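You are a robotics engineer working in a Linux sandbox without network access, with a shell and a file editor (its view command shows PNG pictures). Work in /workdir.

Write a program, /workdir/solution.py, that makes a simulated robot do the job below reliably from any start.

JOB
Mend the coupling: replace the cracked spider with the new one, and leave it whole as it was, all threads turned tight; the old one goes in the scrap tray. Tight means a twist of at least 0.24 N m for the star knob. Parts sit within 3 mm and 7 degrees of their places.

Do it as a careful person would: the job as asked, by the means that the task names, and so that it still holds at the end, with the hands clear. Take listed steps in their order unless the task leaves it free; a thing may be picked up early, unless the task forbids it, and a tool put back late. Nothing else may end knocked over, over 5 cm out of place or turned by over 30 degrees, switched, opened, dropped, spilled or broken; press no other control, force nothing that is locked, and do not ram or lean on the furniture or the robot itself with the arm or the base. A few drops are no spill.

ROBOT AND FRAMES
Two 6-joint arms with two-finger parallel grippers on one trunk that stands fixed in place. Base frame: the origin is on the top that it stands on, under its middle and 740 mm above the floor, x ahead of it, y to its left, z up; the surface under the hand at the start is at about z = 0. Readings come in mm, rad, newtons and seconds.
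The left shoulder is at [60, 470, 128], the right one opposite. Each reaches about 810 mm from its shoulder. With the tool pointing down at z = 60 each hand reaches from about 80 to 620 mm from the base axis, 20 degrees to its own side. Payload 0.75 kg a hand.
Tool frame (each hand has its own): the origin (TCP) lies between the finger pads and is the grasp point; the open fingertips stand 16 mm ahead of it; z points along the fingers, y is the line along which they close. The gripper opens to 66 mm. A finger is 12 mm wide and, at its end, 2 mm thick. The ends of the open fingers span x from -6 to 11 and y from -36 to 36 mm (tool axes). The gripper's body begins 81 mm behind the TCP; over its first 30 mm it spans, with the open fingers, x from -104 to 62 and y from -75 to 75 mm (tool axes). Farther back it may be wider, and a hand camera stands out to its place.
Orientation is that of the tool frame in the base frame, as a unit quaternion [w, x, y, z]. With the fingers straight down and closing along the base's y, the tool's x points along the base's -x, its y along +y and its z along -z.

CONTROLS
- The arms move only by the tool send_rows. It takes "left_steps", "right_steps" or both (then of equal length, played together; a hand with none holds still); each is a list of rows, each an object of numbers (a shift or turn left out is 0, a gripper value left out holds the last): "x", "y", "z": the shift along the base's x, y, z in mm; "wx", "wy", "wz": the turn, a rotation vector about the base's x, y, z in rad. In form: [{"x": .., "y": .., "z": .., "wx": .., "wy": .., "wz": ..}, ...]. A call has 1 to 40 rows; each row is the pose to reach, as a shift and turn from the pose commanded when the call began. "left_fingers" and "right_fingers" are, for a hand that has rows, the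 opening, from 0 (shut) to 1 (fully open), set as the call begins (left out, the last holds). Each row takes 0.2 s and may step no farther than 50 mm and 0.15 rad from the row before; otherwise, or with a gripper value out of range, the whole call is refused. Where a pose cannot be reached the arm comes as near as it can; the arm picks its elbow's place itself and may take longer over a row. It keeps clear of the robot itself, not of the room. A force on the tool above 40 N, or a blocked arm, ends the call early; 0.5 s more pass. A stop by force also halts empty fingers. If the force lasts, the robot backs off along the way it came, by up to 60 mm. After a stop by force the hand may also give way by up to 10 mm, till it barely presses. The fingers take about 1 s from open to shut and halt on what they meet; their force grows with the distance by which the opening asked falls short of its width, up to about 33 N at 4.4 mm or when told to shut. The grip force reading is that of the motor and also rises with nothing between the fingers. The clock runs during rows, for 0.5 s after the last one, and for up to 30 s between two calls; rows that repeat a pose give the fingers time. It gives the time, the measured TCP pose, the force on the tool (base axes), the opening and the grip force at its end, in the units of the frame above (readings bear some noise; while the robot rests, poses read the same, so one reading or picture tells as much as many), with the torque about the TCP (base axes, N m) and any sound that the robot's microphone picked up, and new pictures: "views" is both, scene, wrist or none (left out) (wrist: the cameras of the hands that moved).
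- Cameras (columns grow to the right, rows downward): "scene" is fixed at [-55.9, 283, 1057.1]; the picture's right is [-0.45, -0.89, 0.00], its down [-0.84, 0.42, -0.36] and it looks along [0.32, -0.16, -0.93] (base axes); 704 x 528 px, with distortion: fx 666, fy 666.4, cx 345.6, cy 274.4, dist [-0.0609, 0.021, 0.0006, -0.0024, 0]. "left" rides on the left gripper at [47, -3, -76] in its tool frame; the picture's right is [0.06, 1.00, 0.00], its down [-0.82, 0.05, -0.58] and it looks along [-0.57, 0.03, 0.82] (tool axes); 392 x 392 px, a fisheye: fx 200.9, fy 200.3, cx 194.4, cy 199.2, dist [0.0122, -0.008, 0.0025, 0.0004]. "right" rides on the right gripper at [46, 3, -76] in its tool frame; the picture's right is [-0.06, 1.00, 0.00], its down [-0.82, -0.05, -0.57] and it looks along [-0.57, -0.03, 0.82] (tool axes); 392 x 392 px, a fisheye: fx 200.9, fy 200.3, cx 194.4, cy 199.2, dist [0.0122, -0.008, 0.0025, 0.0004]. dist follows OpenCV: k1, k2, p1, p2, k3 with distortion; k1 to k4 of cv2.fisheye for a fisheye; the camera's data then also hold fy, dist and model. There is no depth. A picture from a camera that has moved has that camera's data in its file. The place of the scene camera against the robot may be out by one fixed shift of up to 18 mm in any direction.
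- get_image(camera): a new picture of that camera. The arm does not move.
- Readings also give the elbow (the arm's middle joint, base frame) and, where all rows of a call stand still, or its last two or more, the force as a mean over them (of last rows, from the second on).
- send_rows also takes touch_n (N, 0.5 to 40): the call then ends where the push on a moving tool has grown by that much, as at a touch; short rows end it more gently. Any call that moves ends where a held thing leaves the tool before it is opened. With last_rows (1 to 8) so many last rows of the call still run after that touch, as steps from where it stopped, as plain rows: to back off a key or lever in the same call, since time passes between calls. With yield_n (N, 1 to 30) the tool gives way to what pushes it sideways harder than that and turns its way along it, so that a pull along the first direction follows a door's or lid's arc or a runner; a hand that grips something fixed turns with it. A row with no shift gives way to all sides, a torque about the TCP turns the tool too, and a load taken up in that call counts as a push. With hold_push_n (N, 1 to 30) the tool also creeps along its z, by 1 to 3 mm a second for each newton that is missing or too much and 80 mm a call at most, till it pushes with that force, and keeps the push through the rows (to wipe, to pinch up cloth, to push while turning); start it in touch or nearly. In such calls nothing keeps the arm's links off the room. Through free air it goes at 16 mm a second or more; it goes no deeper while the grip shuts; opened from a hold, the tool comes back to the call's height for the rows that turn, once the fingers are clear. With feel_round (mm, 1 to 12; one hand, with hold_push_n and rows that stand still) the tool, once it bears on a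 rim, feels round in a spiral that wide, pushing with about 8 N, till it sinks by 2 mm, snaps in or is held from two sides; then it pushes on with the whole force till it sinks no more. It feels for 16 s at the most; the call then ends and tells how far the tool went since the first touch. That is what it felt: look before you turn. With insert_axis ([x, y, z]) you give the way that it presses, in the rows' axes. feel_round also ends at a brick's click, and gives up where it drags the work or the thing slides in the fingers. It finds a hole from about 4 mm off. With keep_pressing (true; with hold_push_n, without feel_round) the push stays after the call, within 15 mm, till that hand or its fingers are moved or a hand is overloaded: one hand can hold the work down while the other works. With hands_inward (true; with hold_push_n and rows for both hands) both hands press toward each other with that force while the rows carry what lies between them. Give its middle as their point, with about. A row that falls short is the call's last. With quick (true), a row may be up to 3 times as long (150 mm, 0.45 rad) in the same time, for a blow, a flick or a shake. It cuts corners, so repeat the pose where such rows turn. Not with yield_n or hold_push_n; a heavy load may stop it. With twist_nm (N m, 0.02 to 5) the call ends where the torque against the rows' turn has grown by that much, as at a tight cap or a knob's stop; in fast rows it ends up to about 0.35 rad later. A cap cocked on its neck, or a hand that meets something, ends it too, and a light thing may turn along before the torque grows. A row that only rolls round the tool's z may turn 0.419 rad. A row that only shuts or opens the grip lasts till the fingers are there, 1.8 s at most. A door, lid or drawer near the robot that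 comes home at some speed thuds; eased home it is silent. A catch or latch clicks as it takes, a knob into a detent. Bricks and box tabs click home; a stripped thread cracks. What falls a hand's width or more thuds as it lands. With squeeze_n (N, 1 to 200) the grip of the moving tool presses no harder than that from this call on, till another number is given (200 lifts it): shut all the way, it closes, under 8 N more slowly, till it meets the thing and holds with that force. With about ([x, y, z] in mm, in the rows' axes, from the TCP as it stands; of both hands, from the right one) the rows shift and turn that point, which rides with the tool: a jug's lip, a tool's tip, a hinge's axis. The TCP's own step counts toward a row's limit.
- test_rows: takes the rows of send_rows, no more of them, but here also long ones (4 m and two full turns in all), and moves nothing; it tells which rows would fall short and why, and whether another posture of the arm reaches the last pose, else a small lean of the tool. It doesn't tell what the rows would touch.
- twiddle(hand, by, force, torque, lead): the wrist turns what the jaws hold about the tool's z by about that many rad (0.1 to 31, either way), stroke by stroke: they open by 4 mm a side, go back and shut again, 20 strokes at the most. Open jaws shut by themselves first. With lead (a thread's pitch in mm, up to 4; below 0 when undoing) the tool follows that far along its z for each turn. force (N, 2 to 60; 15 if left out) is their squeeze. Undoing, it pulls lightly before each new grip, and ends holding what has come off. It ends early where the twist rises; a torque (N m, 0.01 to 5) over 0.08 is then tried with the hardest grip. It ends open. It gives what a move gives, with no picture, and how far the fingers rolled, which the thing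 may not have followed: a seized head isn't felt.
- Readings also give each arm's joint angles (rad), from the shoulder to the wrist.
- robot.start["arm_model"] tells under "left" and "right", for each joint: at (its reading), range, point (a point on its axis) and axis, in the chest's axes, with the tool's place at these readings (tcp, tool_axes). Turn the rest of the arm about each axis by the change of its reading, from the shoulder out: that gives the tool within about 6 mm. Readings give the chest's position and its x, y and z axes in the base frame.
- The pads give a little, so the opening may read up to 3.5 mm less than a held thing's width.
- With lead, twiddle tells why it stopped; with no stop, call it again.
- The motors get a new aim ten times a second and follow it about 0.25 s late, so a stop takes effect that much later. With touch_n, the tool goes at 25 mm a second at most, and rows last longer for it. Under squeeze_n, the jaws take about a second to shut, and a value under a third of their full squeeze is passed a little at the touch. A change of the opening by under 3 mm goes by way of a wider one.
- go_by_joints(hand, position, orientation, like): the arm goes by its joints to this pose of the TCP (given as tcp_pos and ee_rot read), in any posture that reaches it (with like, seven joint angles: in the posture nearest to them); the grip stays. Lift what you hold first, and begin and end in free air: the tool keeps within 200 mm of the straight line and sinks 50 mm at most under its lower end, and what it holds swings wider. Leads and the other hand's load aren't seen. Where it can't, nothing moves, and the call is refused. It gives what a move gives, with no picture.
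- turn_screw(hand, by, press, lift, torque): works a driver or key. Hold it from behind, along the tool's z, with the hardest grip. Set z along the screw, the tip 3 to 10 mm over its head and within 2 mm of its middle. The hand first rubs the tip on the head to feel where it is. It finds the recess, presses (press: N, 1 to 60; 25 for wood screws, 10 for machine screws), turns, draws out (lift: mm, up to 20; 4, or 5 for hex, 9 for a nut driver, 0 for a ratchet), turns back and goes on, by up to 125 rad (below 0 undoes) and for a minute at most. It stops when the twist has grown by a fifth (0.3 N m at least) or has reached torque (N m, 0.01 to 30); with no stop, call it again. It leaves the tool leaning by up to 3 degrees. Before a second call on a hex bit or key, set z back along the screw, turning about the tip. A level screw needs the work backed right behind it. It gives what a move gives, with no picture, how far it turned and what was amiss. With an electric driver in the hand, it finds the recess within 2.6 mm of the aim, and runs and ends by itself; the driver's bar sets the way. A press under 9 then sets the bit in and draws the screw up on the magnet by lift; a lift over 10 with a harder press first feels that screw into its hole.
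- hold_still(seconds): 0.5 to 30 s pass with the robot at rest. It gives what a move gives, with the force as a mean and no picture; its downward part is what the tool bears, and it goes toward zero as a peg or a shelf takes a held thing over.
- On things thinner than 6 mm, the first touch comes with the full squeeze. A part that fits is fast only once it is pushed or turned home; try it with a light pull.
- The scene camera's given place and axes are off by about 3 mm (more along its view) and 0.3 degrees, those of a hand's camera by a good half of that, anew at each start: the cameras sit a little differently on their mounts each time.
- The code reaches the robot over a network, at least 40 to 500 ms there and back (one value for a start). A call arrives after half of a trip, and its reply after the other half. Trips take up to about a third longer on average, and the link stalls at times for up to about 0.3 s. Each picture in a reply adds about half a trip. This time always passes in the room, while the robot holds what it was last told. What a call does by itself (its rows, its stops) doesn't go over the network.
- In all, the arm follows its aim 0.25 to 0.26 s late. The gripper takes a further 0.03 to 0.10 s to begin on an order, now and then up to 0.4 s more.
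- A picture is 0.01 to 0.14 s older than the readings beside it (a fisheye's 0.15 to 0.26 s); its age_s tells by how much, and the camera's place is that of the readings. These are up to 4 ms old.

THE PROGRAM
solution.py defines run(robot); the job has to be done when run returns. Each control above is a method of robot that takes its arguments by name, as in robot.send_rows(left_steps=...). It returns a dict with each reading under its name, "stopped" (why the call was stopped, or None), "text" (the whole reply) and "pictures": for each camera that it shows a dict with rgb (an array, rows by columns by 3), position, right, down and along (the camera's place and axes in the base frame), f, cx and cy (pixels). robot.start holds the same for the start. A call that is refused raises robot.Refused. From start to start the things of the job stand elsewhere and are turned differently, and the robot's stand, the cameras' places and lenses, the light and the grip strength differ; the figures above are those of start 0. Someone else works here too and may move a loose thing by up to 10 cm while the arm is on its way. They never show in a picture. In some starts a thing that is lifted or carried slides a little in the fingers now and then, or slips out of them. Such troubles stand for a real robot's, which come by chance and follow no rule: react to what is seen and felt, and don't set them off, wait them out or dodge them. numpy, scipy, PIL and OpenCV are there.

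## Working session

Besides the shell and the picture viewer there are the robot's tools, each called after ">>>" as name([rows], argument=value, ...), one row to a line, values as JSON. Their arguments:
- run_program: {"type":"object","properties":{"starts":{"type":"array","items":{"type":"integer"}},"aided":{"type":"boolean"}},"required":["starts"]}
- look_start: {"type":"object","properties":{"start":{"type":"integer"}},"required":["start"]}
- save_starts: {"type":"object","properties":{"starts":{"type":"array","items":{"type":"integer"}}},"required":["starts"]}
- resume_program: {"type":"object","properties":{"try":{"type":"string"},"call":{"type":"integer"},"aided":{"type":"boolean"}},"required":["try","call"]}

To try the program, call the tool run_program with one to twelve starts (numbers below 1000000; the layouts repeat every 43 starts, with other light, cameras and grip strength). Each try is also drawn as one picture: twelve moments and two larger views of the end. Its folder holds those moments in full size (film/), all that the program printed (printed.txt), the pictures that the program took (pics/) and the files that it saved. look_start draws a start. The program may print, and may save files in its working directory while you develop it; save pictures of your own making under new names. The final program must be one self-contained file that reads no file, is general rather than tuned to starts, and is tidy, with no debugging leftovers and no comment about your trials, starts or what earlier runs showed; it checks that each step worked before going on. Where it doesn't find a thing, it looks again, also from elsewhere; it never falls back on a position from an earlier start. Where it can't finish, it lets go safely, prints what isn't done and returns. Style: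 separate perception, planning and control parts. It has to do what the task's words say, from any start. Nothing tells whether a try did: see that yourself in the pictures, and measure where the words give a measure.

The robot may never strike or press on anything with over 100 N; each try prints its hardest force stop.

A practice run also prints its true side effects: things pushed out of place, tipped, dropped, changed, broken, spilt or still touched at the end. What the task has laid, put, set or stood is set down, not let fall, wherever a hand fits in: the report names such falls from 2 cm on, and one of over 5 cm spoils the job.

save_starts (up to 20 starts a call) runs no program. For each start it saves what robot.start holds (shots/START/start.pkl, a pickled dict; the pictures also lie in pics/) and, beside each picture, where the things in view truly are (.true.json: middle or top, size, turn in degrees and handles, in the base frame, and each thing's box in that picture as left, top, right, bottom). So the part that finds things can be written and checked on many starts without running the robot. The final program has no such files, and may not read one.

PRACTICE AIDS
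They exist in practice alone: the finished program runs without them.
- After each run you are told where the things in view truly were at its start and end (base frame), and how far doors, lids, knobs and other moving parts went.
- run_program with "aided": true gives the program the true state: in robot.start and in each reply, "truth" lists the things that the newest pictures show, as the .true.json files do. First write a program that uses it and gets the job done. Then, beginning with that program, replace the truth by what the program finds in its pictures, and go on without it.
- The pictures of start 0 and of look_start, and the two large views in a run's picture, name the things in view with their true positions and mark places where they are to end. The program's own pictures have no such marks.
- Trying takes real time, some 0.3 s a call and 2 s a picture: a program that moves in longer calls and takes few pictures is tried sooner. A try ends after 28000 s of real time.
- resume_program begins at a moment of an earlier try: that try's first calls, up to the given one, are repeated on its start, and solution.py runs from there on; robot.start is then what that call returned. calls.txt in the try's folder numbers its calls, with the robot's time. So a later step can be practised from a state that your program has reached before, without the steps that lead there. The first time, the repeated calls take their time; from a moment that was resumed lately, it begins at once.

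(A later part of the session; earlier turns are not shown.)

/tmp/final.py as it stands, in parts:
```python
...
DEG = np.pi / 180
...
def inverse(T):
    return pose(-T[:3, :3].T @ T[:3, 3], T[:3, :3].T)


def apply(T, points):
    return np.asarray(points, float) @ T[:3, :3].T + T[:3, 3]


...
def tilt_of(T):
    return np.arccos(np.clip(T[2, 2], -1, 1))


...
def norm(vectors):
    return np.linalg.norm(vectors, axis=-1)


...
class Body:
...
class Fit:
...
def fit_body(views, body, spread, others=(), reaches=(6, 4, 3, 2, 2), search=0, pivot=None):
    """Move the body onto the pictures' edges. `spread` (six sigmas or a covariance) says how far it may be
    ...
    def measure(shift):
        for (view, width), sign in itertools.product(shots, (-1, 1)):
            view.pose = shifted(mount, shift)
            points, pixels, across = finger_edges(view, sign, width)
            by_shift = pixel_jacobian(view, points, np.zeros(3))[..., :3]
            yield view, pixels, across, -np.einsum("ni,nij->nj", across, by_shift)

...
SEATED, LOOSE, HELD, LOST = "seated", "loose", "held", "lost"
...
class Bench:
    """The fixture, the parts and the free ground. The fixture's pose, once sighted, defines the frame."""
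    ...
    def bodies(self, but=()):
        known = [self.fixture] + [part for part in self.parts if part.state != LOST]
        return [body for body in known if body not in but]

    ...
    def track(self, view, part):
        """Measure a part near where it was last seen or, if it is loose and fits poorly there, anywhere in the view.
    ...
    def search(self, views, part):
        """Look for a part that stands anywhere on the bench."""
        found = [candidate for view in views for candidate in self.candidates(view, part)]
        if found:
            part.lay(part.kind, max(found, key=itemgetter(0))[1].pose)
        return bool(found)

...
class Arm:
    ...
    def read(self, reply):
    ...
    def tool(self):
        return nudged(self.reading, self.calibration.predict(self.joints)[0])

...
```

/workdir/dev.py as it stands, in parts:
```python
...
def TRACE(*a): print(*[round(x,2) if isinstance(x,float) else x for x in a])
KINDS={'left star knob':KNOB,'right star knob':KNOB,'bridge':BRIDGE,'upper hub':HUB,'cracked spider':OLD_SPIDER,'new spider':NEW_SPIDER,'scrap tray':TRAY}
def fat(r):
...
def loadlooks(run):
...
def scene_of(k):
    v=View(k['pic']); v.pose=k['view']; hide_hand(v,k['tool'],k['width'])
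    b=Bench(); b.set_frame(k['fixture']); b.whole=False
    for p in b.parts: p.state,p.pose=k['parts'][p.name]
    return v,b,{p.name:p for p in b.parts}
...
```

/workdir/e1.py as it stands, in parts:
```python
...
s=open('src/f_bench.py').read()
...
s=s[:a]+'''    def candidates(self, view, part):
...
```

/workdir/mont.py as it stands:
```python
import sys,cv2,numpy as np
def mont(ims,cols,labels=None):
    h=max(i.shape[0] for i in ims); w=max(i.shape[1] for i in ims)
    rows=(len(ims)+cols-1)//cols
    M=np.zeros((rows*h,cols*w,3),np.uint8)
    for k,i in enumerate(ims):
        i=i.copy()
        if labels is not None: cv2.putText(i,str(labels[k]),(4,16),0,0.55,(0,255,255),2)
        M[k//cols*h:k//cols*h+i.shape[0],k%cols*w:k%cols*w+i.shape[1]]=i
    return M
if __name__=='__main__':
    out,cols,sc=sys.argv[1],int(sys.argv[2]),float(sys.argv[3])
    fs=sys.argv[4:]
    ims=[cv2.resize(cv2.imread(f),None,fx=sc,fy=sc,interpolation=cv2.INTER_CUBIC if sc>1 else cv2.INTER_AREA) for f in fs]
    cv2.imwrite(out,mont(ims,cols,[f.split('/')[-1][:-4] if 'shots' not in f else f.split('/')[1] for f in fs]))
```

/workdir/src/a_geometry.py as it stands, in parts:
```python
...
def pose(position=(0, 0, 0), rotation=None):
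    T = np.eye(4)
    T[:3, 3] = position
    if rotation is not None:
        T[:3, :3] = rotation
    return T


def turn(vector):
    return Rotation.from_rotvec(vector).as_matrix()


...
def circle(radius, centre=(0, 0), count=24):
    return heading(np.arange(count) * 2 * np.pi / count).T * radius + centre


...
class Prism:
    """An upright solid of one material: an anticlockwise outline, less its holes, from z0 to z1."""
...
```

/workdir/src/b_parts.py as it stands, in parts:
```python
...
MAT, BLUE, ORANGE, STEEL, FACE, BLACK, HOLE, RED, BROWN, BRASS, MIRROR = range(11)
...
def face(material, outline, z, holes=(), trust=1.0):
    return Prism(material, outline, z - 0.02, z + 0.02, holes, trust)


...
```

View /tmp/s3.png

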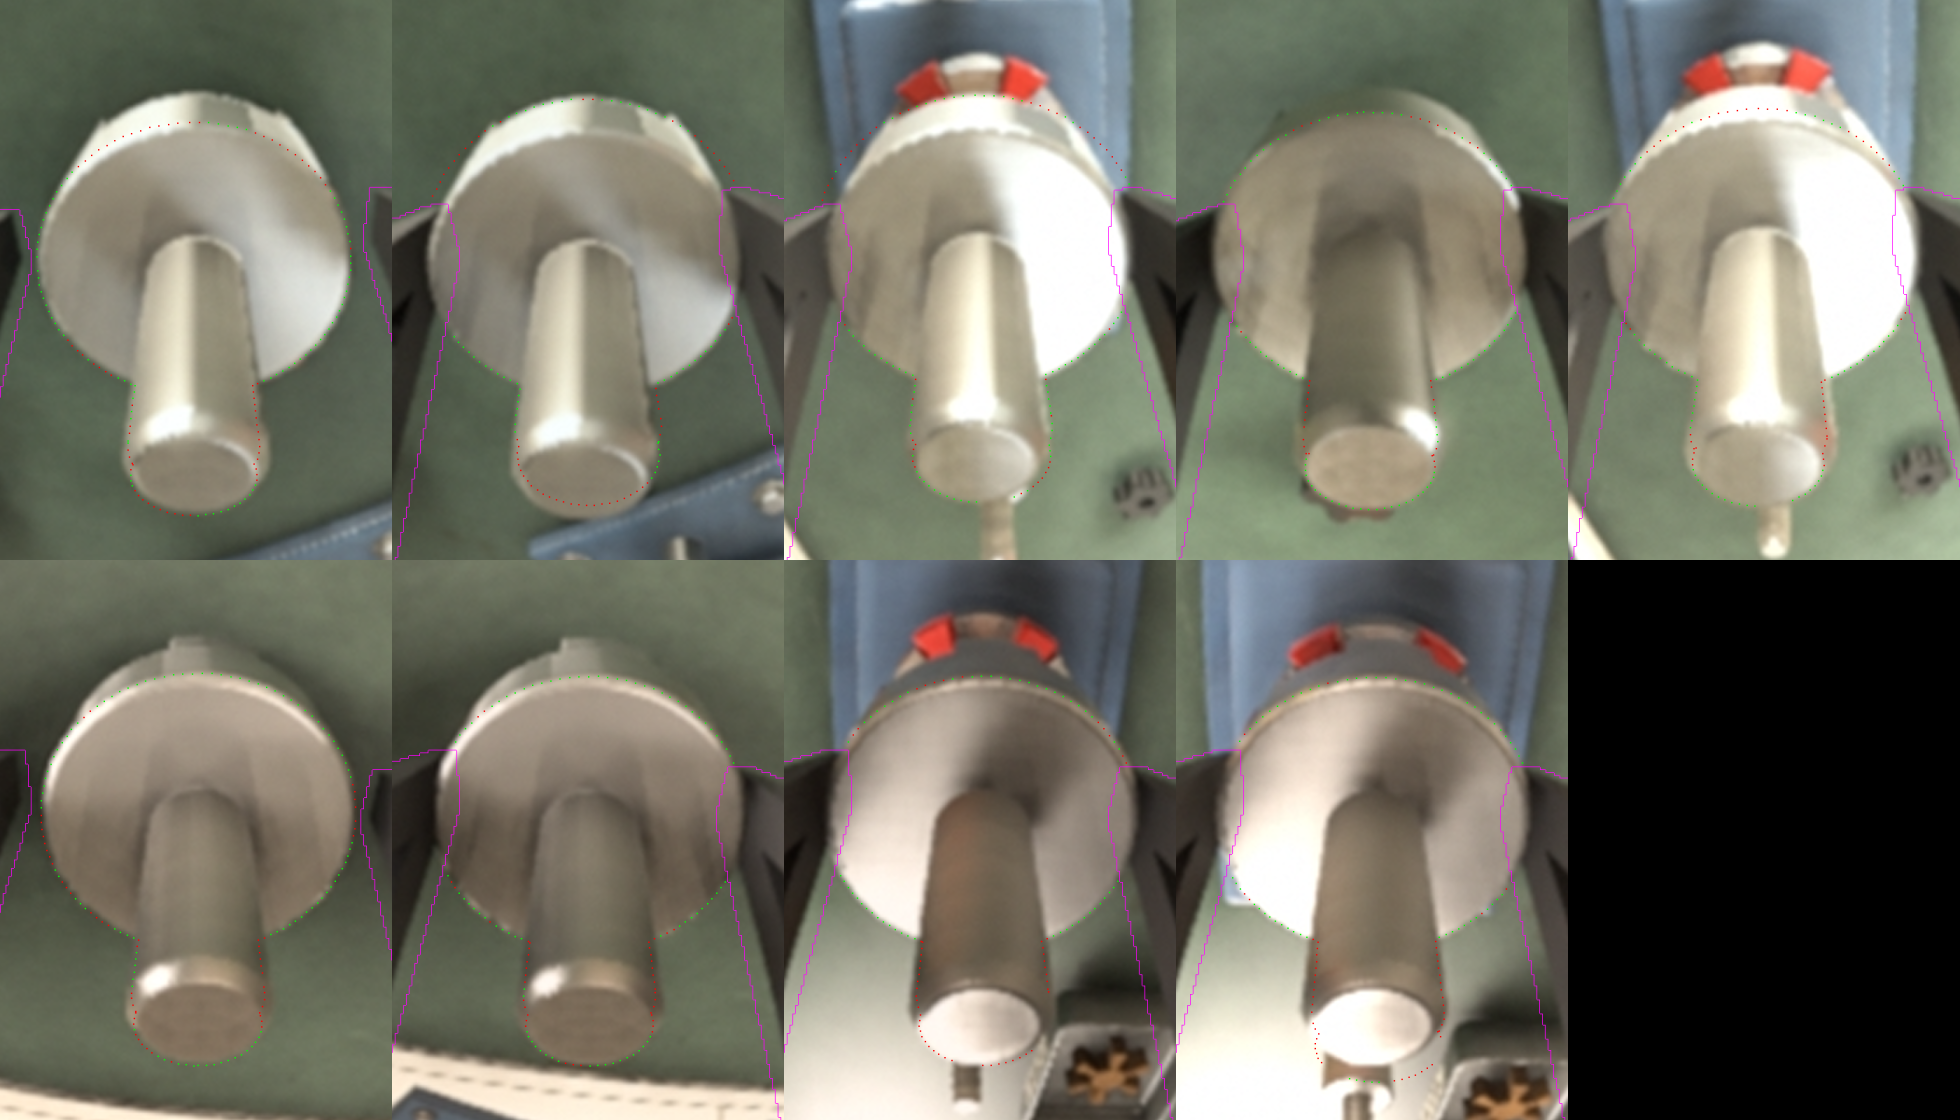

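```bash
cd /workdir && cat > t41.py <<'E'
import sys,re,glob,numpy as np
name=sys.argv[1]; tn={'upper hub':'upper hub','new spider':'new spider','bridge':'bearing bridge'}[name]
for d in sorted(sum([glob.glob(f'runs/{r}_*') for r in sys.argv[2:]],[])):
    try: L=open(d+'/trace.txt').read().split('\n')
    except: continue
    truth=None; sinks=[]; over=None; rows=[]; fx=None; n=0
    for l in L:
        m=re.search(r'TRUTH '+tn+r' \((.*?)\) (\S+) (\d+)',l)
        if m:
            truth=(np.array(list(map(float,m[1].split(',')))),float(m[2]),int(m[3]))
            if fx is None and name!='new spider': fx=truth[0][:2]
        m=re.search(r'TRUTH upper hub \((.*?)\)',l)
        if m and fx is None: fx=np.array(list(map(float,m[1].split(','))))[:2]
        if 'over seat' in l: over=np.array(list(map(float,re.search(r'seat \[(.*?)\]',l)[1].split()))); sinks=[]; new=True
        m=re.search(r'sink \[.*?\] \[(.*?)\]',l)
        if m: sinks.append((np.array(list(map(float,m[1].split()))),truth))
        if 'offered '+name in l:
            g=float(l.split()[-3])
            if new:
                k=min(1,len(sinks)-1); s,t=sinks[k] if sinks else (np.zeros(3),truth)
                rows.append([f'over {np.round(-over[:2],1)} drift {np.round(s[:2],1)} true {t[0][:2]-fx} yaw {t[1]:.0f} tilt {t[2]}',[]]); new=False
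            rows[-1][1].append(g)
    for a,b in rows: print(d[5:].ljust(13),a,'|',len(b),b[0],b[-1])
E
python3 t41.py "upper hub" 023 024 026; echo; python3 t41.py "new spider" 023 024 026 | awk -F'|' '{split($2,a," "); if (a[1]>1) print}'; echo;  python3 t41.py "bridge" 023 024 026 | awk -F'|' '{split($2,a," "); if (a[1]>1) print}'
```

```text
023_start46   over [ 0.  -0.2] drift [-0.3 -0.1] true [0. 0.] yaw -95 tilt 1 | 2 12.24 0.18
023_start53   over [ 0.7 -0.1] drift [-0.5 -0.2] true [-1. -1.] yaw -86 tilt 1 | 4 11.25 0.2
023_start58   over [-0.6 -0.1] drift [-0.4  0. ] true [0. 0.] yaw -90 tilt 0 | 1 0.16 0.16
023_start64   over [-0.1 -0.3] drift [-0.4  0.1] true [0. 0.] yaw -91 tilt 0 | 1 0.45 0.45
023_start67   over [-0.2  0.1] drift [0.1 0.2] true [0. 1.] yaw -90 tilt 2 | 1 0.93 0.93
023_start68   over [-0.   0.3] drift [ 0.3 -0. ] true [0. 0.] yaw -90 tilt 0 | 1 -0.26 -0.26
023_start72   over [-0.1  0. ] drift [-0.1 -0.3] true [ 0. -1.] yaw -90 tilt 0 | 1 0.06 0.06
023_start73   over [ 0.1 -0.2] drift [-0.2  0.1] true [0. 1.] yaw -91 tilt 0 | 1 0.16 0.16
023_start74   over [0.1 0.1] drift [ 0.6 -1. ] true [1. 0.] yaw -90 tilt 1 | 1 0.22 0.22
023_start78   over [-0.3 -0.2] drift [0.  0.5] true [0. 0.] yaw -90 tilt 1 | 1 0.44 0.44
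023_start82   over [-0.4 -0. ] drift [-0.6  0.2] true [-1.  0.] yaw -90 tilt 0 | 1 0.07 0.07
023_start88   over [-0.2 -0.1] drift [-0.4 -0.3] true [-1.  0.] yaw -90 tilt 1 | 1 0.12 0.12
024_start100  over [1.  1.2] drift [-0.2  1.4] true [0. 3.] yaw 23 tilt 1 | 11 16.05 11.36
024_start100  over [-0.   0.4] drift [-0.4  0.6] true [0. 1.] yaw 24 tilt 1 | 11 13.94 11.14
024_start100  over [-0.2  0.2] drift [-0.7 -0. ] true [-1.  0.] yaw 31 tilt 0 | 1 -0.09 -0.09
024_start86   over [ 0.1 -0.2] drift [-0.  -0.1] true [0. 0.] yaw -90 tilt 1 | 1 1.02 1.02
024_start87   over [-0.   0.3] drift [-0.1 -0.1] true [0. 0.] yaw -90 tilt 0 | 1 -0.18 -0.18
024_start90   over [-0.3  0.2] drift [-0.3  0. ] true [-1.  1.] yaw -93 tilt 1 | 8 14.39 0.6
024_start91   over [-0.6 -0. ] drift [-0.8  0.6] true [-1.  2.] yaw -86 tilt 0 | 5 13.24 -0.84
024_start92   over [-0.   0.1] drift [-0.5 -0.2] true [0. 0.] yaw -90 tilt 0 | 1 -0.33 -0.33
024_start93   over [ 0.4 -0.2] drift [0.6 0.8] true [0. 1.] yaw -90 tilt 0 | 1 0.16 0.16
024_start94   over [-0.1 -0.3] drift [-0.  -0.2] true [0. 0.] yaw -90 tilt 0 | 1 -0.33 -0.33
024_start95   over [-0.4 -0.2] drift [-0.9 -2. ] true [-1. -3.] yaw -94 tilt 1 | 11 15.44 3.12
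024_start97   over [-0.   0.1] drift [-0.1 -0.1] true [0. 0.] yaw -90 tilt 1 | 1 -0.28 -0.28
024_start98   over [-0.2  0.3] drift [-0.2 -0.1] true [0. 1.] yaw -91 tilt 2 | 1 1.96 1.96
024_start99   over [-0.  -0.1] drift [ 0.3 -0.4] true [0. 0.] yaw -90 tilt 2 | 1 1.45 1.45
026_start148  over [-0.3 -0.6] drift [0.1 1.6] true [0. 9.] yaw -94 tilt 11 | 11 15.87 11.7
026_start148  over [ 0.6 -0.1] drift [0.1 0.2] true [1. 7.] yaw -96 tilt 8 | 11 17.53 11.83
026_start148  over [-0.1  0.2] drift [-0.2  1.6] true [0. 2.] yaw 147 tilt 1 | 11 14.1 2.36

026_start148  over [-0.5 -0.3] drift [-0.5 -0.1] true [0. 0.] yaw -90 tilt 2 | 3 7.75 2.5

023_start78   over [14.7 -7.2] drift [15.6 -5.3] true [16. -6.] yaw -94 tilt 1 | 11 26.63 25.12
023_start78   over [-0.2  0.1] drift [-1.9  1.8] true [-2.  0.] yaw -80 tilt 0 | 11 29.05 26.88
```

```bash
cd /workdir && ls runs | awk -F_ '{print $1}' | sort | uniq -c | tr '\n' ' '; ls runs/*/looks.pkl | wc -l; nproc; free -g | head -2; cat > mkset.py <<'E'
from dev import *
import multiprocessing as mp
def one(run):
    try: K=loadlooks(run)
    except Exception as e: return []
    out=[]; seq=None
    fx=None
    for k in K:
        for t in k['truth'] or []:
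            if fx is None and t['name']=='upper hub' and 'centre' in t: fx=np.array(t['centre'][:2])
    for i,k in enumerate(K):
        k=dict(k,ground=None,fx=fx)
        if k['held']:
            if seq is None or seq[-1]['held']!=k['held']:
                seq=[dict(K[i-1],ground=None,fx=fx)]; out.append(seq)
            seq.append(k)
        else: seq=None
    return out
if __name__=='__main__':
    runs=[d.split('/')[1] for d in sorted(glob.glob('runs/*/looks.pkl')) if d.split('/')[1][:3]>='018']
    S=sum(map(one,runs),[])
    print(len(runs),len(S)); pickle.dump(S,open('/tmp/gripset.pkl','wb'))
E
python3 mkset.py; ls -la /tmp/gripset.pkl
```

```text
      1 002       1 005       4 006       2 007       1 008       1 009       3 010       2 011       1 012      12 013      12 014       1 015      12 016      12 017      12 018      12 019      12 020      12 021      12 022      12 023      12 024      12 025       1 026 133
2
               total        used        free      shared  buff/cache   available
Mem:               3           0           3           0           0           3
85 927
-rw-r--r-- 1 agent agent 1502740992 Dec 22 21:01 /tmp/gripset.pkl
```

```bash
cd /workdir && python3 - <<'E'
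import pickle,collections,os
S=pickle.load(open('/tmp/gripset.pkl','rb'))
G=collections.defaultdict(list)
for s in S: G[s[1]['held'].split()[-1]].append(s)
for n,g in G.items(): pickle.dump(g,open(f'/tmp/grip_{n}.pkl','wb')); print(n,len(g),sum(map(len,g)))
os.remove('/tmp/gripset.pkl')
E
git status 2>/dev/null | head -2; diff -rq src bak/src_ctx9b; cat src/a_geometry.py | sed -n 1,130p
```

```text
knob 313 1067
bridge 166 562
hub 210 750
spider 238 847
"""Mends the jaw coupling: takes off the star knobs, the bridge and the upper hub, puts the cracked spider in the
scrap tray, fits the new one, puts everything back and turns the knobs tight.

Perception fits models of the parts to the pictures. The fixture's pose defines the frame of all work, and each
sight of it corrects the arms' own readings. Planning chooses grips, free places and ways between them.
Control carries out the steps, checks each one by eye or by feel, and tries again where it has gone wrong.
"""

import contextlib
import copy
import itertools
from dataclasses import dataclass, field, replace
from functools import partial
from operator import attrgetter, itemgetter

import cv2
import numpy as np
from scipy import linalg, ndimage, spatial
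from scipy.spatial.transform import Rotation

# ======================================================================================
# Geometry. Lengths are in mm and angles in rad; a pose is a 4 x 4 matrix.
# ======================================================================================

DEG = np.pi / 180
UP = np.array([0.0, 0.0, 1.0])


def pose(position=(0, 0, 0), rotation=None):
    T = np.eye(4)
    T[:3, 3] = position
    if rotation is not None:
        T[:3, :3] = rotation
    return T


def turn(vector):
    return Rotation.from_rotvec(vector).as_matrix()


def turn_vector(rotation):
    return Rotation.from_matrix(rotation).as_rotvec()


def upright(position, yaw=0.0):
    return pose(position, turn(UP * yaw))


def spun(yaw):
    return upright((0, 0, 0), yaw)


def inverse(T):
    return pose(-T[:3, :3].T @ T[:3, 3], T[:3, :3].T)


def apply(T, points):
    return np.asarray(points, float) @ T[:3, :3].T + T[:3, 3]


def spread_out(poses, points):
    """The points, given in a frame, at each of that frame's poses."""
    return np.einsum("...ij,nj->...ni", poses[..., :3, :3], points) + poses[..., None, :3, 3]


def shifted(T, shift):
    return pose(T[:3, 3] + shift, T[:3, :3])


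def nudged(T, step):
    """T shifted by step[:3] and turned about its own origin by step[3:], in the outer frame's axes."""
    return pose(T[:3, 3] + step[:3], turn(step[3:6]) @ T[:3, :3])


def difference(T, reference):
    """The step that nudges reference into T."""
    return np.r_[T[:3, 3] - reference[:3, 3], turn_vector(T[:3, :3] @ reference[:3, :3].T)]


def alike(T, reference, shift, angle):
    step = difference(T, reference)
    return norm(step[:3]) < shift and norm(step[3:]) < angle


def yaw_of(T):
    return np.arctan2(T[1, 0] - T[0, 1], T[0, 0] + T[1, 1])


def tilt_of(T):
    return np.arccos(np.clip(T[2, 2], -1, 1))


def levelled(T, z):
    return upright([T[0, 3], T[1, 3], z], yaw_of(T))


def wrap(angle, period=2 * np.pi):
    return (angle + period / 2) % period - period / 2


def heading(angle):
    return np.array([np.cos(angle), np.sin(angle)])


def norm(vectors):
    return np.linalg.norm(vectors, axis=-1)


def unit(vectors):
    return vectors / np.maximum(norm(vectors), 1e-9)[..., None]


def circle(radius, centre=(0, 0), count=24):
    return heading(np.arange(count) * 2 * np.pi / count).T * radius + centre


def arc(radius, first, last, count, centre=(0, 0)):
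    return heading(np.linspace(first, last, count)).T * radius + centre


def rounded_box(length, width, radius, count=4):
    x, y = length / 2 - radius, width / 2 - radius
    corners = [(x, y), (-x, y), (-x, -y), (x, -y)]
    points = np.vstack([arc(radius, k * np.pi / 2, (k + 1) * np.pi / 2, count, c) for k, c in enumerate(corners)])
    return points[norm(points - np.roll(points, 1, 0)) > 1e-6]


def turned_2d(points, angle):
    return points @ turn(UP * angle)[:2, :2].T
```

```bash
cd /workdir && cat > t42.py <<'E'
from dev import *
import importlib
def TRACE(*a): pass
import dev; dev.TRACE=TRACE
NAMES={'upper hub':'upper hub','bridge':'bearing bridge','new spider':'new spider','cracked spider':'cracked spider','left star knob':'star knob','right star knob':'star knob'}
def evaluate(S,measure,solids=None,show=True,tl=2.0):
    rows=[]
    for s in S:
        name=s[1]['held']; k=s[0]
        v,b,P=scene_of(k); part=P[name]
        if tilt_of(part.pose)>5*DEG or part.state not in(LOOSE,SEATED) or k['side']!=s[1]['side']: continue
        if solids: part.solids=solids
        b.track(v,part)
        grip=inverse(k['tool'])@part.pose
        if norm(grip[:2,3])>70 or abs(grip[2,3]-part.kind.grip_height)>4 or tilt_of(k['tool'])<175*DEG: continue
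        grip[1,3]-=apply(grip,part.solids[0].centre)[1]
        for i,k in enumerate(s[1:]):
            v,b,P=scene_of(k); part=P[name]
            if solids: part.solids=solids
            grip=measure(b,v,part,k['tool'],grip,i==0)
            T=k['tool']@grip
            ts=[t for t in k['truth'] or [] if t['name']==NAMES[name] and 'centre' in t]
            if not ts or k['fx'] is None: continue
            zc=(part.kind.solids[0].z0*0+max(x.z1 for x in part.kind.solids))/2
            c=apply(T,[0,0,zc])+np.r_[k['fx']-k['fixture'][:2,3],0]
            t=min(ts,key=lambda t:norm(c-t['centre']))
            near=norm(c[:2]-k['fx'])<90
            rows.append((k['run'],k['call'],i,tilt_of(T)/DEG,t['tilt'],*(c-t['centre']),near,*grip[:3,3]))
    return rows
def report(rows,show=False):
    A=np.array([r[3:] for r in rows],float); dt=A[:,0]-A[:,1]; near=A[:,5]>0; calm=A[:,1]<8
    dz=A[:,4]-np.median(A[:,4]); dxy=norm(A[:,2:4])
    bad=(np.abs(dt)>1.7)&calm|(np.abs(dt)>6)|(np.abs(dz)>2.2)&calm
    print(len(rows),'tilt rms %.2f'%np.sqrt(np.mean(np.clip(dt[calm],-4,4)**2)),'>1.7:',(np.abs(dt[calm])>1.7).sum(),'>3:',(np.abs(dt[calm])>3).sum(),'swung',(~calm).sum(),'missed',(np.abs(dt[~calm])>6).sum(),
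      'z med %.2f rms %.2f'%(np.median(A[:,4]),np.sqrt(np.mean(np.clip(dz[calm],-4,4)**2))),'>2.2:',(np.abs(dz[calm])>2.2).sum(),'xy near rms %.2f'%np.sqrt(np.mean(np.clip(dxy[near&calm],0,4)**2)))
    if show:
        for r,x in zip(rows,bad):
            if x: print('   ',r[0],r[1],r[2],np.array(r[3:],float).round(1))
if __name__=='__main__':
    S=pickle.load(open('/tmp/grip_hub.pkl','rb')); t=time.time()
    report(evaluate(S,Bench.measure_grip),True); print(time.time()-t)
E
python3 t42.py
```

```text
469 tilt rms 1.07 >1.7: 50 >3: 12 swung 9 missed 7 z med 0.40 rms 0.81 >2.2: 7 xy near rms 0.84
    018_start41 204 0 [ 1.9  0.   0.4 -1.8 -0.8  1.  -1.4 -0.4 37. ]
    019_start39 181 1 [ 0.4  1.   4.7  0.3  3.3  0.  -0.4 -0.6 35.4]
    019_start41 306 1 [ 2.   0.   0.2 -0.7  2.   1.   1.5 -0.3 38.3]
    019_start41 313 2 [ 0.2  2.   0.1 -0.5  1.8  1.   1.5 -0.4 38.3]
    019_start41 316 3 [ 0.2  2.   0.1 -0.4  2.   1.   1.5 -0.3 38.3]
    019_start7 327 5 [ 1.8  0.   0.   0.6  0.2  1.   2.9  0.2 37.4]
    019_start7 484 20 [ 5.   1.  -1.1 -1.8  2.9  0.   8.   0.5 40.6]
    019_start7 791 7 [ 0.2  2.  -0.1  0.7  0.2  1.   2.  -0.  36.4]
    020_start17 182 0 [ 2.3  0.   0.9 -0.9 -0.2  1.  -0.6 -0.4 36.3]
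    020_start17 343 1 [ 4.   0.  -0.1  0.1  2.5  1.   2.1  0.2 34.6]
    020_start22 209 0 [ 2.9  0.   0.7 -0.1  0.5  1.  -0.  -1.  35.5]
    020_start22 335 1 [ 2.1  0.   1.  -0.7  1.2  1.   0.4 -0.5 34.8]
    020_start22 339 2 [ 0.2  2.   1.  -0.6  0.4  1.   0.4 -0.6 34.8]
    020_start7 197 0 [ 1.8  0.  -0.9  0.3 -1.2  1.  -1.2 -0.8 34.2]
    021_start1 184 0 [ 2.3  0.   0.7 -0.8 -0.1  1.  -0.3 -0.9 34.7]
    021_start1 313 1 [ 2.6  0.   0.  -0.1  2.2  1.   1.7 -0.5 36.6]
    021_start1 325 3 [ 0.2  2.  -0.   0.4  1.4  1.   2.1 -0.6 37.1]
    021_start10 197 0 [ 7.   0.  -0.6 -3.4  0.8  1.   0.3 -0.3 34.7]
    021_start10 199 1 [ 1.3  8.  -2.8  1.6  2.2  0.  -0.3 -0.2 33.8]
    021_start13 196 0 [ 2.1  0.   0.4 -2.4 -0.4  1.  -3.1 -0.2 36.6]
    021_start13 403 2 [ 4.3  1.  -0.3 -0.4  2.4  1.   2.  -0.4 34.2]
    021_start13 410 3 [ 2.   4.   0.3 -0.1  1.5  1.   0.5 -0.3 35.2]
    021_start13 413 4 [ 0.2  2.   0.1 -0.1  1.4  1.   0.5 -0.3 35.2]
    021_start20 191 0 [ 2.4  0.   0.6  0.6  1.1  1.   0.8 -0.3 34.7]
    021_start20 210 0 [ 2.3  0.   0.6  0.3  1.2  1.   1.7 -0.4 35.7]
    021_start23 195 0 [ 2.6  0.   1.   0.   0.6  1.   1.  -0.6 36.5]
    021_start6 215 0 [16.6  0.  -0.3 -3.9 -2.2  1.  -7.8 -0.  36.2]
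    021_start6 217 1 [10.3  6.  -3.7 -3.8 -2.2  0.  -7.8 -0.1 36.2]
    021_start9 200 0 [18.   1.   0.7 -3.8 -2.3  1.  -7.1  0.4 34.4]
    022_start10 192 0 [ 1.8  0.  -0.1  0.7  0.1  1.   1.5 -0.8 35.4]
    022_start24 204 0 [ 2.   0.   0.1 -1.1 -1.7  1.  -2.6 -0.6 37.5]
    022_start29 177 0 [ 3.5  1.   0.3 -0.9  0.6  1.   1.3 -0.6 35.5]
    022_start30 195 0 [ 2.9  0.   1.2  0.4 -0.6  1.   0.8 -1.1 37.1]
    022_start30 363 3 [ 2.2  0.   0.   0.3  0.9  1.   1.4 -0.6 36.3]
    023_start67 307 2 [ 0.3  2.   0.4 -0.7  1.3  1.   1.7 -0.7 35. ]
    023_start67 312 3 [ 0.2  2.  -0.2 -0.9  1.3  1.   1.7 -0.7 35. ]
    023_start68 186 0 [ 3.5  0.   1.  -0.8 -1.2  1.  -1.4 -0.8 36.3]
    023_start82 280 0 [ 1.9  0.   2.5 -2.2  0.2  0.   0.3  0.1 38. ]
    024_start100 366 4 [ 3.1  0.  -0.1 -0.3  2.1  1.   3.6  0.8 46.4]
    024_start100 409 7 [ 6.9 14.  -1.2 -4.4  1.4  0.  10.4  1.  41. ]
    024_start91 184 0 [ 1.7  0.   0.5 -1.3 -0.9  1.  -0.9 -0.5 36.7]
    024_start94 188 0 [ 2.3  0.   0.4 -0.1  1.1  1.   0.9 -0.4 35.9]
    024_start95 307 2 [ 3.4  1.  -0.   0.3  1.8  1.   2.4 -0.5 35.1]
    024_start95 309 3 [ 0.4  3.   0.6  0.8  1.4  1.   2.4 -0.5 35.1]
    024_start98 317 2 [ 2.   0.  -0.  -0.5  1.5  1.   1.5 -0.2 35.4]
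    024_start98 321 3 [ 0.1  2.  -0.2 -0.7  2.4  1.   1.5 -0.2 35.4]
    024_start99 188 0 [ 2.9  0.   1.5 -0.7  0.3  1.  -0.8 -0.8 35.4]
    024_start99 310 1 [ 1.8  0.  -0.   0.4  1.6  1.   1.  -0.1 35.6]
    024_start99 317 2 [ 0.2  2.   0.2 -0.2  1.1  1.   1.  -0.  35.6]
    024_start99 322 3 [ 0.1  2.  -0.  -0.1  1.2  1.   0.9  0.  35.6]
    026_start148 297 0 [ 4.2  0.  -5.1 -3.9  1.9  0.   0.8 -0.  33.5]
    026_start148 299 1 [ 2.6  4.   0.  -4.8  4.6  1.   2.7 -0.  34.6]
    026_start148 306 2 [ 0.6  5.   0.3 -5.1  4.   1.   2.9  0.  34.7]
    026_start148 320 4 [ 0.1  9.  -0.3 -7.6  3.5  1.   5.6  0.2 34.6]
    026_start148 337 5 [ 5.  30.  -0.6 -9.6  3.   1.   7.4  0.6 36.5]
    026_start148 344 6 [15.7 24.  -0.4 -6.2  3.2  1.  13.3  0.9 33.3]
    026_start148 351 7 [ 0.4  9.  -0.7 -6.3  1.3  1.  13.2  0.8 33.3]
    026_start148 358 8 [ 0.2  8.  -0.4 -6.1  0.7  1.  13.2  0.8 33.3]
    026_start148 376 9 [ 1.6  6.  -4.7 -4.   1.2  0.  14.4  0.3 38.9]
22.86046314239502
```

```bash
cd /workdir && cat > t43.py <<'E'
from t42 import *
def make(shift_gain=1.15,swing_gain=1.5,tight=0.006,sup=0.4):
    def measure(self, view, part, tool, grip, fresh):
        axes = linalg.block_diag(tool[:3, :3], tool[:3, :3])
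        def fitted(spread, swing=(0, 0, 0), **options):
            body = Body(part.solids, tool @ pose(rotation=turn(swing)) @ grip)
            covariance = axes @ np.diag(np.square(spread)) @ axes.T
            return fit_body([view], body, covariance, self.bodies([part]), pivot=tool[:3, 3], **options)
        fit = fitted([0.15, 0.15, 0.15, 0.004, 0.004, 0.004], reaches=(3, 2, 2))
        slid = fitted([2.0, 0.4, 2.5, 0.01 if fresh else 0.004, tight, 0.03], search=9)
        if slid.count > fit.count * (1.0 if fresh else shift_gain): fit = slid
        swung = partial(fitted, [2.5, 0.4, 2.5, 0.02, 0.08, 0.03], search=9)
        rival = swung()
        if rival.count > swing_gain * fit.count: fit = rival
        if fit.support < sup:
            rivals = [swung((0, *swing)) for swing in itertools.product((-0.25, 0, 0.25), (-0.15, 0, 0.15))]
            fit = max([fit, *(rival for rival in rivals if rival.support > 0.55)], key=attrgetter("count"))
        part.pose = fit.pose
        return inverse(tool) @ fit.pose
    return measure
def model(shaft=7.3,side=0,cap=6.7,top=70,rim=1.0):
    s=[Prism(MIRROR, circle(26, count=36), 0, 32.6, trust=0), face(STEEL, circle(26, count=36), 32.75,trust=rim),
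            Prism(STEEL, circle(shaft), 32.75, top), face(STEEL, circle(cap), 74)]
    if side: s.append(Prism(STEEL, circle(26.02,count=36), 14, 16, trust=side))
    return s
if __name__=='__main__':
    S=pickle.load(open('/tmp/grip_hub.pkl','rb'))
    for label,m,sol in [('cascade',make(),None),('cascade 1.3',make(1.3),None),('shaft 7.8',make(),model(7.8)),('shaft 8 top 72',make(),model(8,top=72,cap=6.7)),('side',make(),model(side=1)),('side 7.8',make(),model(7.8,side=1))]:
        print(label,end=': '); report(evaluate(S,m,sol),label=='cascade')
E
python3 t43.py; sed -n 130,213p src/a_geometry.py
```

```text
cascade: 469 tilt rms 0.91 >1.7: 26 >3: 9 swung 9 missed 7 z med 0.36 rms 0.90 >2.2: 19 xy near rms 0.87
    019_start0 203 1 [ 1.1  1.  -5.1 -2.7  2.8  0.   0.5 -0.1 36.8]
    019_start39 181 1 [ 0.2  1.   5.2 -0.   2.8  0.  -1.1 -0.9 35.8]
    019_start7 353 8 [ 2.1  0.   0.2 -0.3  0.9  1.   1.6 -0.4 36.1]
    019_start7 373 10 [ 2.9  1.   0.2  0.1  1.2  1.   1.4 -0.4 36.2]
    019_start7 391 11 [ 2.3  2.   0.7  0.5 -1.8  1.   0.7 -0.4 39. ]
    019_start7 394 12 [ 3.9  1.   0.9  0.4 -2.3  1.   0.7 -0.4 39. ]
    019_start7 484 20 [ 1.1  1.  -1.4 -1.9  4.6  0.   5.5  0.4 39.2]
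    019_start7 583 9 [ 2.   0.   0.1  0.3 -0.3  1.  -0.3 -0.5 36.8]
    019_start7 606 11 [ 5.5  1.   0.1 -0.3  1.8  1.  -0.6 -0.3 34.4]
    019_start7 629 13 [ 8.   0.  -0.5 -0.2  3.   1.  -0.5 -0.3 37. ]
    019_start7 645 14 [ 8.   2.  -0.  -0.1  2.8  1.  -0.7 -0.3 36.9]
    019_start7 647 15 [10.   0.   0.9 -0.7  2.9  1.  -0.8 -0.3 36.8]
    019_start7 811 9 [ 3.6  1.   0.9  0.4 -1.1  1.  -0.2 -0.  37.7]
    020_start10 219 0 [ 0.6  0.  -0.5 -3.8  3.6  1.   3.6  0.1 31.9]
    020_start22 209 0 [ 2.2  0.   0.6 -0.2  0.1  1.  -0.7 -0.7 35.9]
    020_start7 286 1 [ 1.8  2.   0.5  0.1  3.4  1.  -0.4  0.2 35.2]
    021_start1 184 0 [ 1.8  0.   0.6 -0.7  0.3  1.   0.2 -0.7 34.3]
    021_start1 208 1 [ 2.5  1.  -1.4  1.6  2.7  0.   1.   0.2 32.4]
    021_start1 325 3 [ 3.7  2.  -0.2 -0.3 -0.6  1.  -0.8 -0.3 39.3]
    021_start10 197 0 [ 0.7  0.  -0.7 -3.7  3.3  1.   4.7  0.  32.4]
    021_start13 196 0 [ 1.8  0.   0.4 -1.9  1.5  1.  -0.3 -0.1 34.7]
    021_start16 420 4 [ 0.2  2.  -0.3 -0.3  1.2  1.   0.7  0.  35.7]
    021_start23 195 0 [ 2.6  0.   1.1 -0.   0.2  1.   0.3 -0.7 36.9]
    021_start6 215 0 [16.6  0.  -0.3 -3.9 -2.2  1.  -7.8 -0.  36.2]
    021_start6 217 1 [10.3  6.  -3.7 -3.8 -2.2  0.  -7.8 -0.1 36.2]
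    021_start9 200 0 [18.   1.   0.7 -3.8 -2.3  1.  -7.1  0.4 34.4]
    022_start30 195 0 [ 2.3  0.   1.1  0.5 -0.7  1.   0.4 -0.8 37.2]
    023_start68 186 0 [ 2.7  0.   0.8 -0.5 -0.1  1.   0.1 -0.8 35.3]
    023_start88 312 0 [ 1.5  1.  -0.9 -2.3 -1.9  0.  -0.5 -0.1 37. ]
    024_start100 409 7 [ 6.1 14.  -1.1 -4.2  0.8  0.   9.8  1.  41.7]
    024_start87 215 1 [ 1.2  1.  -1.1  0.3  2.8  0.  -0.4 -0.4 35. ]
    024_start91 184 0 [ 1.7  0.   0.5 -1.3 -0.9  1.  -0.9 -0.5 36.7]
    024_start91 186 1 [ 0.3  2.   0.5  0.9  0.4  0.  -0.8 -0.5 36.1]
    024_start99 188 0 [ 2.9  0.   1.5 -0.7  0.3  1.  -0.8 -0.8 35.4]
    024_start99 190 1 [ 0.6  3.   0.5 -0.9  1.8  0.  -0.9 -0.8 35.4]
    026_start148 299 1 [ 3.7  4.  -0.  -4.8  4.2  1.   3.3  0.2 35. ]
    026_start148 306 2 [ 1.5  5.   0.2 -4.9  3.8  1.   3.3  0.2 35. ]
    026_start148 313 3 [ 1.1  8.  -0.7 -6.3  4.1  1.   4.   0.1 34.6]
    026_start148 320 4 [ 1.9  9.  -0.5 -7.3  2.4  1.   4.1  0.1 35.8]
    026_start148 337 5 [ 2.  30.  -0.5 -9.1  1.6  1.   4.9  0.6 38.1]
    026_start148 344 6 [ 3.4 24.  -0.1 -9.5  0.7  1.   4.9  0.5 38.1]
    026_start148 351 7 [18.7  9.  -0.4 -8.9 -2.2  1.   4.9  0.6 38.1]
    026_start148 358 8 [19.3  8.   0.  -8.7 -2.8  1.   4.9  0.6 38.1]
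    026_start148 376 9 [10.   6.  -7.8 -9.1  0.7  0.  13.1  0.5 39.3]
cascade 1.3: 469 tilt rms 0.93 >1.7: 25 >3: 11 swung 9 missed 7 z med 0.31 rms 0.90 >2.2: 17 xy near rms 0.87
shaft 7.8: 469 tilt rms 0.78 >1.7: 22 >3: 3 swung 9 missed 7 z med 0.42 rms 0.79 >2.2: 6 xy near rms 0.68
shaft 8 top 72: 469 tilt rms 0.71 >1.7: 15 >3: 1 swung 9 missed 1 z med 0.40 rms 0.72 >2.2: 5 xy near rms 0.67
side: 469 tilt rms 0.82 >1.7: 21 >3: 5 swung 9 missed 6 z med 0.43 rms 0.85 >2.2: 11 xy near rms 0.78
side 7.8: 469 tilt rms 0.80 >1.7: 19 >3: 3 swung 9 missed 6 z med 0.48 rms 0.75 >2.2: 7 xy near rms 0.64


class Prism:
    """An upright solid of one material: an anticlockwise outline, less its holes, from z0 to z1."""

    def __init__(self, material, outline, z0, z1, holes=(), trust=1.0):
        self.material, self.z0, self.z1, self.trust = material, z0, z1, trust
        loops = [np.asarray(outline, float)] + [np.asarray(hole, float)[::-1] for hole in holes]
        self.outline, self.holes = loops[0], holes
        self.start = np.vstack(loops)
        self.run = np.vstack([np.roll(loop, -1, 0) - loop for loop in loops])
        self.normal = unit(self.run[:, ::-1] * [1, -1])
        before = unit(np.vstack([loop - np.roll(loop, 1, 0) for loop in loops]))
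        self.normal_before = before[:, ::-1] * [1, -1]
        self.centre = np.r_[(loops[0].min(0) + loops[0].max(0)) / 2, (z0 + z1) / 2]
        self.radius = np.hypot(norm(loops[0] - self.centre[:2]).max(), (z1 - z0) / 2)

    def hit(self, eye, rays):
        """Distance along each unit ray to this solid, inf where it misses."""
        distance = np.full(len(rays), np.inf)
        offset = self.centre - eye
        near = np.flatnonzero(offset @ offset - (rays @ offset) ** 2 < self.radius ** 2)
        if len(near) == 0:
            return distance
        d, rel = rays[near], self.start - eye[:2]
        with np.errstate(divide="ignore", invalid="ignore"):
            cross = np.outer(d[:, 0], self.run[:, 1]) - np.outer(d[:, 1], self.run[:, 0])
            t = (rel[:, 0] * self.run[:, 1] - rel[:, 1] * self.run[:, 0]) / cross
            along = (np.outer(d[:, 1], rel[:, 0]) - np.outer(d[:, 0], rel[:, 1])) / cross
            crossing = (along >= 0) & (along < 1) & (t > 0)
            z = eye[2] + t * d[:, 2:]
            best = np.where(crossing & (z >= self.z0) & (z <= self.z1), t, np.inf).min(1)
            if not self.z0 <= eye[2] <= self.z1:
                cap = (np.clip(eye[2], self.z0, self.z1) - eye[2]) / d[:, 2]
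                inside = (crossing & (t > cap[:, None])).sum(1) % 2 == 1
                best = np.where(inside & (cap > 0), np.minimum(best, cap), best)
        distance[near] = best
        return distance

    def contour(self, eye, spacing):
        """Points and tangents along the edges at which the solid ends, as seen from eye."""
        rel = eye[:2] - self.start
        facing = (rel * self.normal).sum(1) > 0
        lengths = norm(self.run)
        ends = np.cumsum(lengths)
        marks = np.arange(spacing / 2, ends[-1], spacing)
        side = np.searchsorted(ends, marks)
        xy = self.start[side] + self.run[side] * (1 - (ends[side] - marks) / lengths[side])[:, None]
        tangent = np.c_[unit(self.run[side]), np.zeros(len(side))]
        points, tangents = [], []
        for z, cap_seen in ((self.z1, eye[2] > self.z1), (self.z0, eye[2] < self.z0)):
            keep = facing[side] != cap_seen
            points.append(np.c_[xy[keep], np.full(keep.sum(), z)])
            tangents.append(tangent[keep])
        heights = np.arange(self.z0 + spacing / 2, self.z1, spacing)
        for corner in self.start[facing != ((rel * self.normal_before).sum(1) > 0)]:
            points.append(np.c_[np.tile(corner, (len(heights), 1)), heights])
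            tangents.append(np.tile(UP, (len(heights), 1)))
        return np.vstack(points), np.vstack(tangents)

    def moved(self, T):
        """This solid at an upright pose."""
        outline, *holes = (turned_2d(loop, yaw_of(T)) + T[:2, 3] for loop in (self.outline, *self.holes))
        return Prism(self.material, outline, self.z0 + T[2, 3], self.z1 + T[2, 3], holes, self.trust)

    def corners(self):
        return np.vstack([np.c_[self.outline, np.full(len(self.outline), z)] for z in (self.z0, self.z1)])


FINGERS_DOWN = np.diag([-1.0, 1.0, -1.0])


def tool_pose(position, yaw, lean=0.0):
    """Fingers down, the camera looking toward `yaw`; `lean` swings the tips that way about the closing line."""
    return pose(position, turn(UP * yaw) @ turn([0, -lean, 0]) @ FINGERS_DOWN)


def tool_yaw(T):
    return np.arctan2(-T[0, 1], T[1, 1])


def lean_of(T):
    """The turn, in its own axes, by which a tool is off pointing down."""
    return turn_vector(tool_pose((0, 0, 0), tool_yaw(T))[:3, :3].T @ T[:3, :3])
```

```bash
cd /workdir && cat > t44.py <<'E'
from t43 import *
import multiprocessing as mp
def model(shaft=8,side=0,cap=6.7,top=72,rim=1.0,r=26,z=32.75,H=74,sz=14,smat=STEEL):
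    s=[Prism(MIRROR, circle(26, count=36), 0, z-0.15, trust=0), face(STEEL, circle(r, count=36), z,trust=rim),
            Prism(STEEL, circle(shaft), z, top), face(STEEL, circle(cap), H)]
    if side: s.append(Prism(smat, circle(26.02,count=36), sz, sz+2, trust=side))
    return s
S=pickle.load(open('/tmp/grip_hub.pkl','rb'))
def job(a):
    import io,contextlib
    o=io.StringIO()
    with contextlib.redirect_stdout(o): report(evaluate(S,make(**a[1]),model(**a[0])))
    return f'{a} {o.getvalue().strip()}'
if __name__=='__main__':
    J=eval(sys.argv[1])
    with mp.Pool(2) as p:
        for r in p.imap(job,J): print(r,flush=True)
E
OMP_NUM_THREADS=1 OPENBLAS_NUM_THREADS=1 python3 t44.py "[(dict(top=73),{}),(dict(top=72.5,cap=7),{}),(dict(top=72,cap=6.4),{}),(dict(shaft=7.8,top=73),{}),(dict(side=1),{}),(dict(side=1,top=73),{}),(dict(side=1,sz=15),{}),(dict(side=1,sz=13),{}),(dict(side=1,H=74.5,top=73),{}),(dict(side=1,H=73.5),{}),(dict(side=1,z=32.2),{}),(dict(side=1,z=33.2),{}),(dict(side=1,rim=0.5),{}),(dict(side=1),dict(shift_gain=1.3))]"
```

```text
({'top': 73}, {}) 469 tilt rms 0.73 >1.7: 15 >3: 1 swung 9 missed 7 z med 0.28 rms 0.74 >2.2: 4 xy near rms 0.68
({'top': 72.5, 'cap': 7}, {}) 469 tilt rms 0.78 >1.7: 19 >3: 3 swung 9 missed 7 z med 0.19 rms 0.74 >2.2: 5 xy near rms 0.69
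({'top': 72, 'cap': 6.4}, {}) 469 tilt rms 0.72 >1.7: 15 >3: 1 swung 9 missed 7 z med 0.52 rms 0.74 >2.2: 6 xy near rms 0.66
({'shaft': 7.8, 'top': 73}, {}) 469 tilt rms 0.82 >1.7: 19 >3: 6 swung 9 missed 5 z med 0.35 rms 0.80 >2.2: 7 xy near rms 0.74
({'side': 1}, {}) 469 tilt rms 0.71 >1.7: 14 >3: 1 swung 9 missed 0 z med 0.44 rms 0.72 >2.2: 3 xy near rms 0.63
({'side': 1, 'top': 73}, {}) 469 tilt rms 0.73 >1.7: 14 >3: 1 swung 9 missed 0 z med 0.34 rms 0.71 >2.2: 3 xy near rms 0.65
({'side': 1, 'sz': 15}, {}) 469 tilt rms 0.70 >1.7: 14 >3: 1 swung 9 missed 0 z med 0.47 rms 0.70 >2.2: 2 xy near rms 0.63
({'side': 1, 'sz': 13}, {}) 469 tilt rms 0.69 >1.7: 17 >3: 0 swung 9 missed 0 z med 0.46 rms 0.70 >2.2: 3 xy near rms 0.62
({'side': 1, 'H': 74.5, 'top': 73}, {}) 469 tilt rms 0.82 >1.7: 20 >3: 4 swung 9 missed 0 z med 0.07 rms 0.74 >2.2: 4 xy near rms 0.67
({'side': 1, 'H': 73.5}, {}) 469 tilt rms 0.81 >1.7: 15 >3: 2 swung 9 missed 0 z med 0.67 rms 0.72 >2.2: 4 xy near rms 0.62
({'side': 1, 'z': 32.2}, {}) 469 tilt rms 0.83 >1.7: 23 >3: 3 swung 9 missed 1 z med 0.66 rms 0.74 >2.2: 5 xy near rms 0.66
({'side': 1, 'z': 33.2}, {}) 469 tilt rms 0.79 >1.7: 12 >3: 2 swung 9 missed 0 z med 0.25 rms 0.72 >2.2: 5 xy near rms 0.62
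({'side': 1, 'rim': 0.5}, {}) 469 tilt rms 0.70 >1.7: 16 >3: 1 swung 9 missed 2 z med 0.49 rms 0.71 >2.2: 3 xy near rms 0.62
({'side': 1}, {'shift_gain': 1.3}) 469 tilt rms 0.71 >1.7: 14 >3: 1 swung 9 missed 0 z med 0.42 rms 0.74 >2.2: 7 xy near rms 0.64
```

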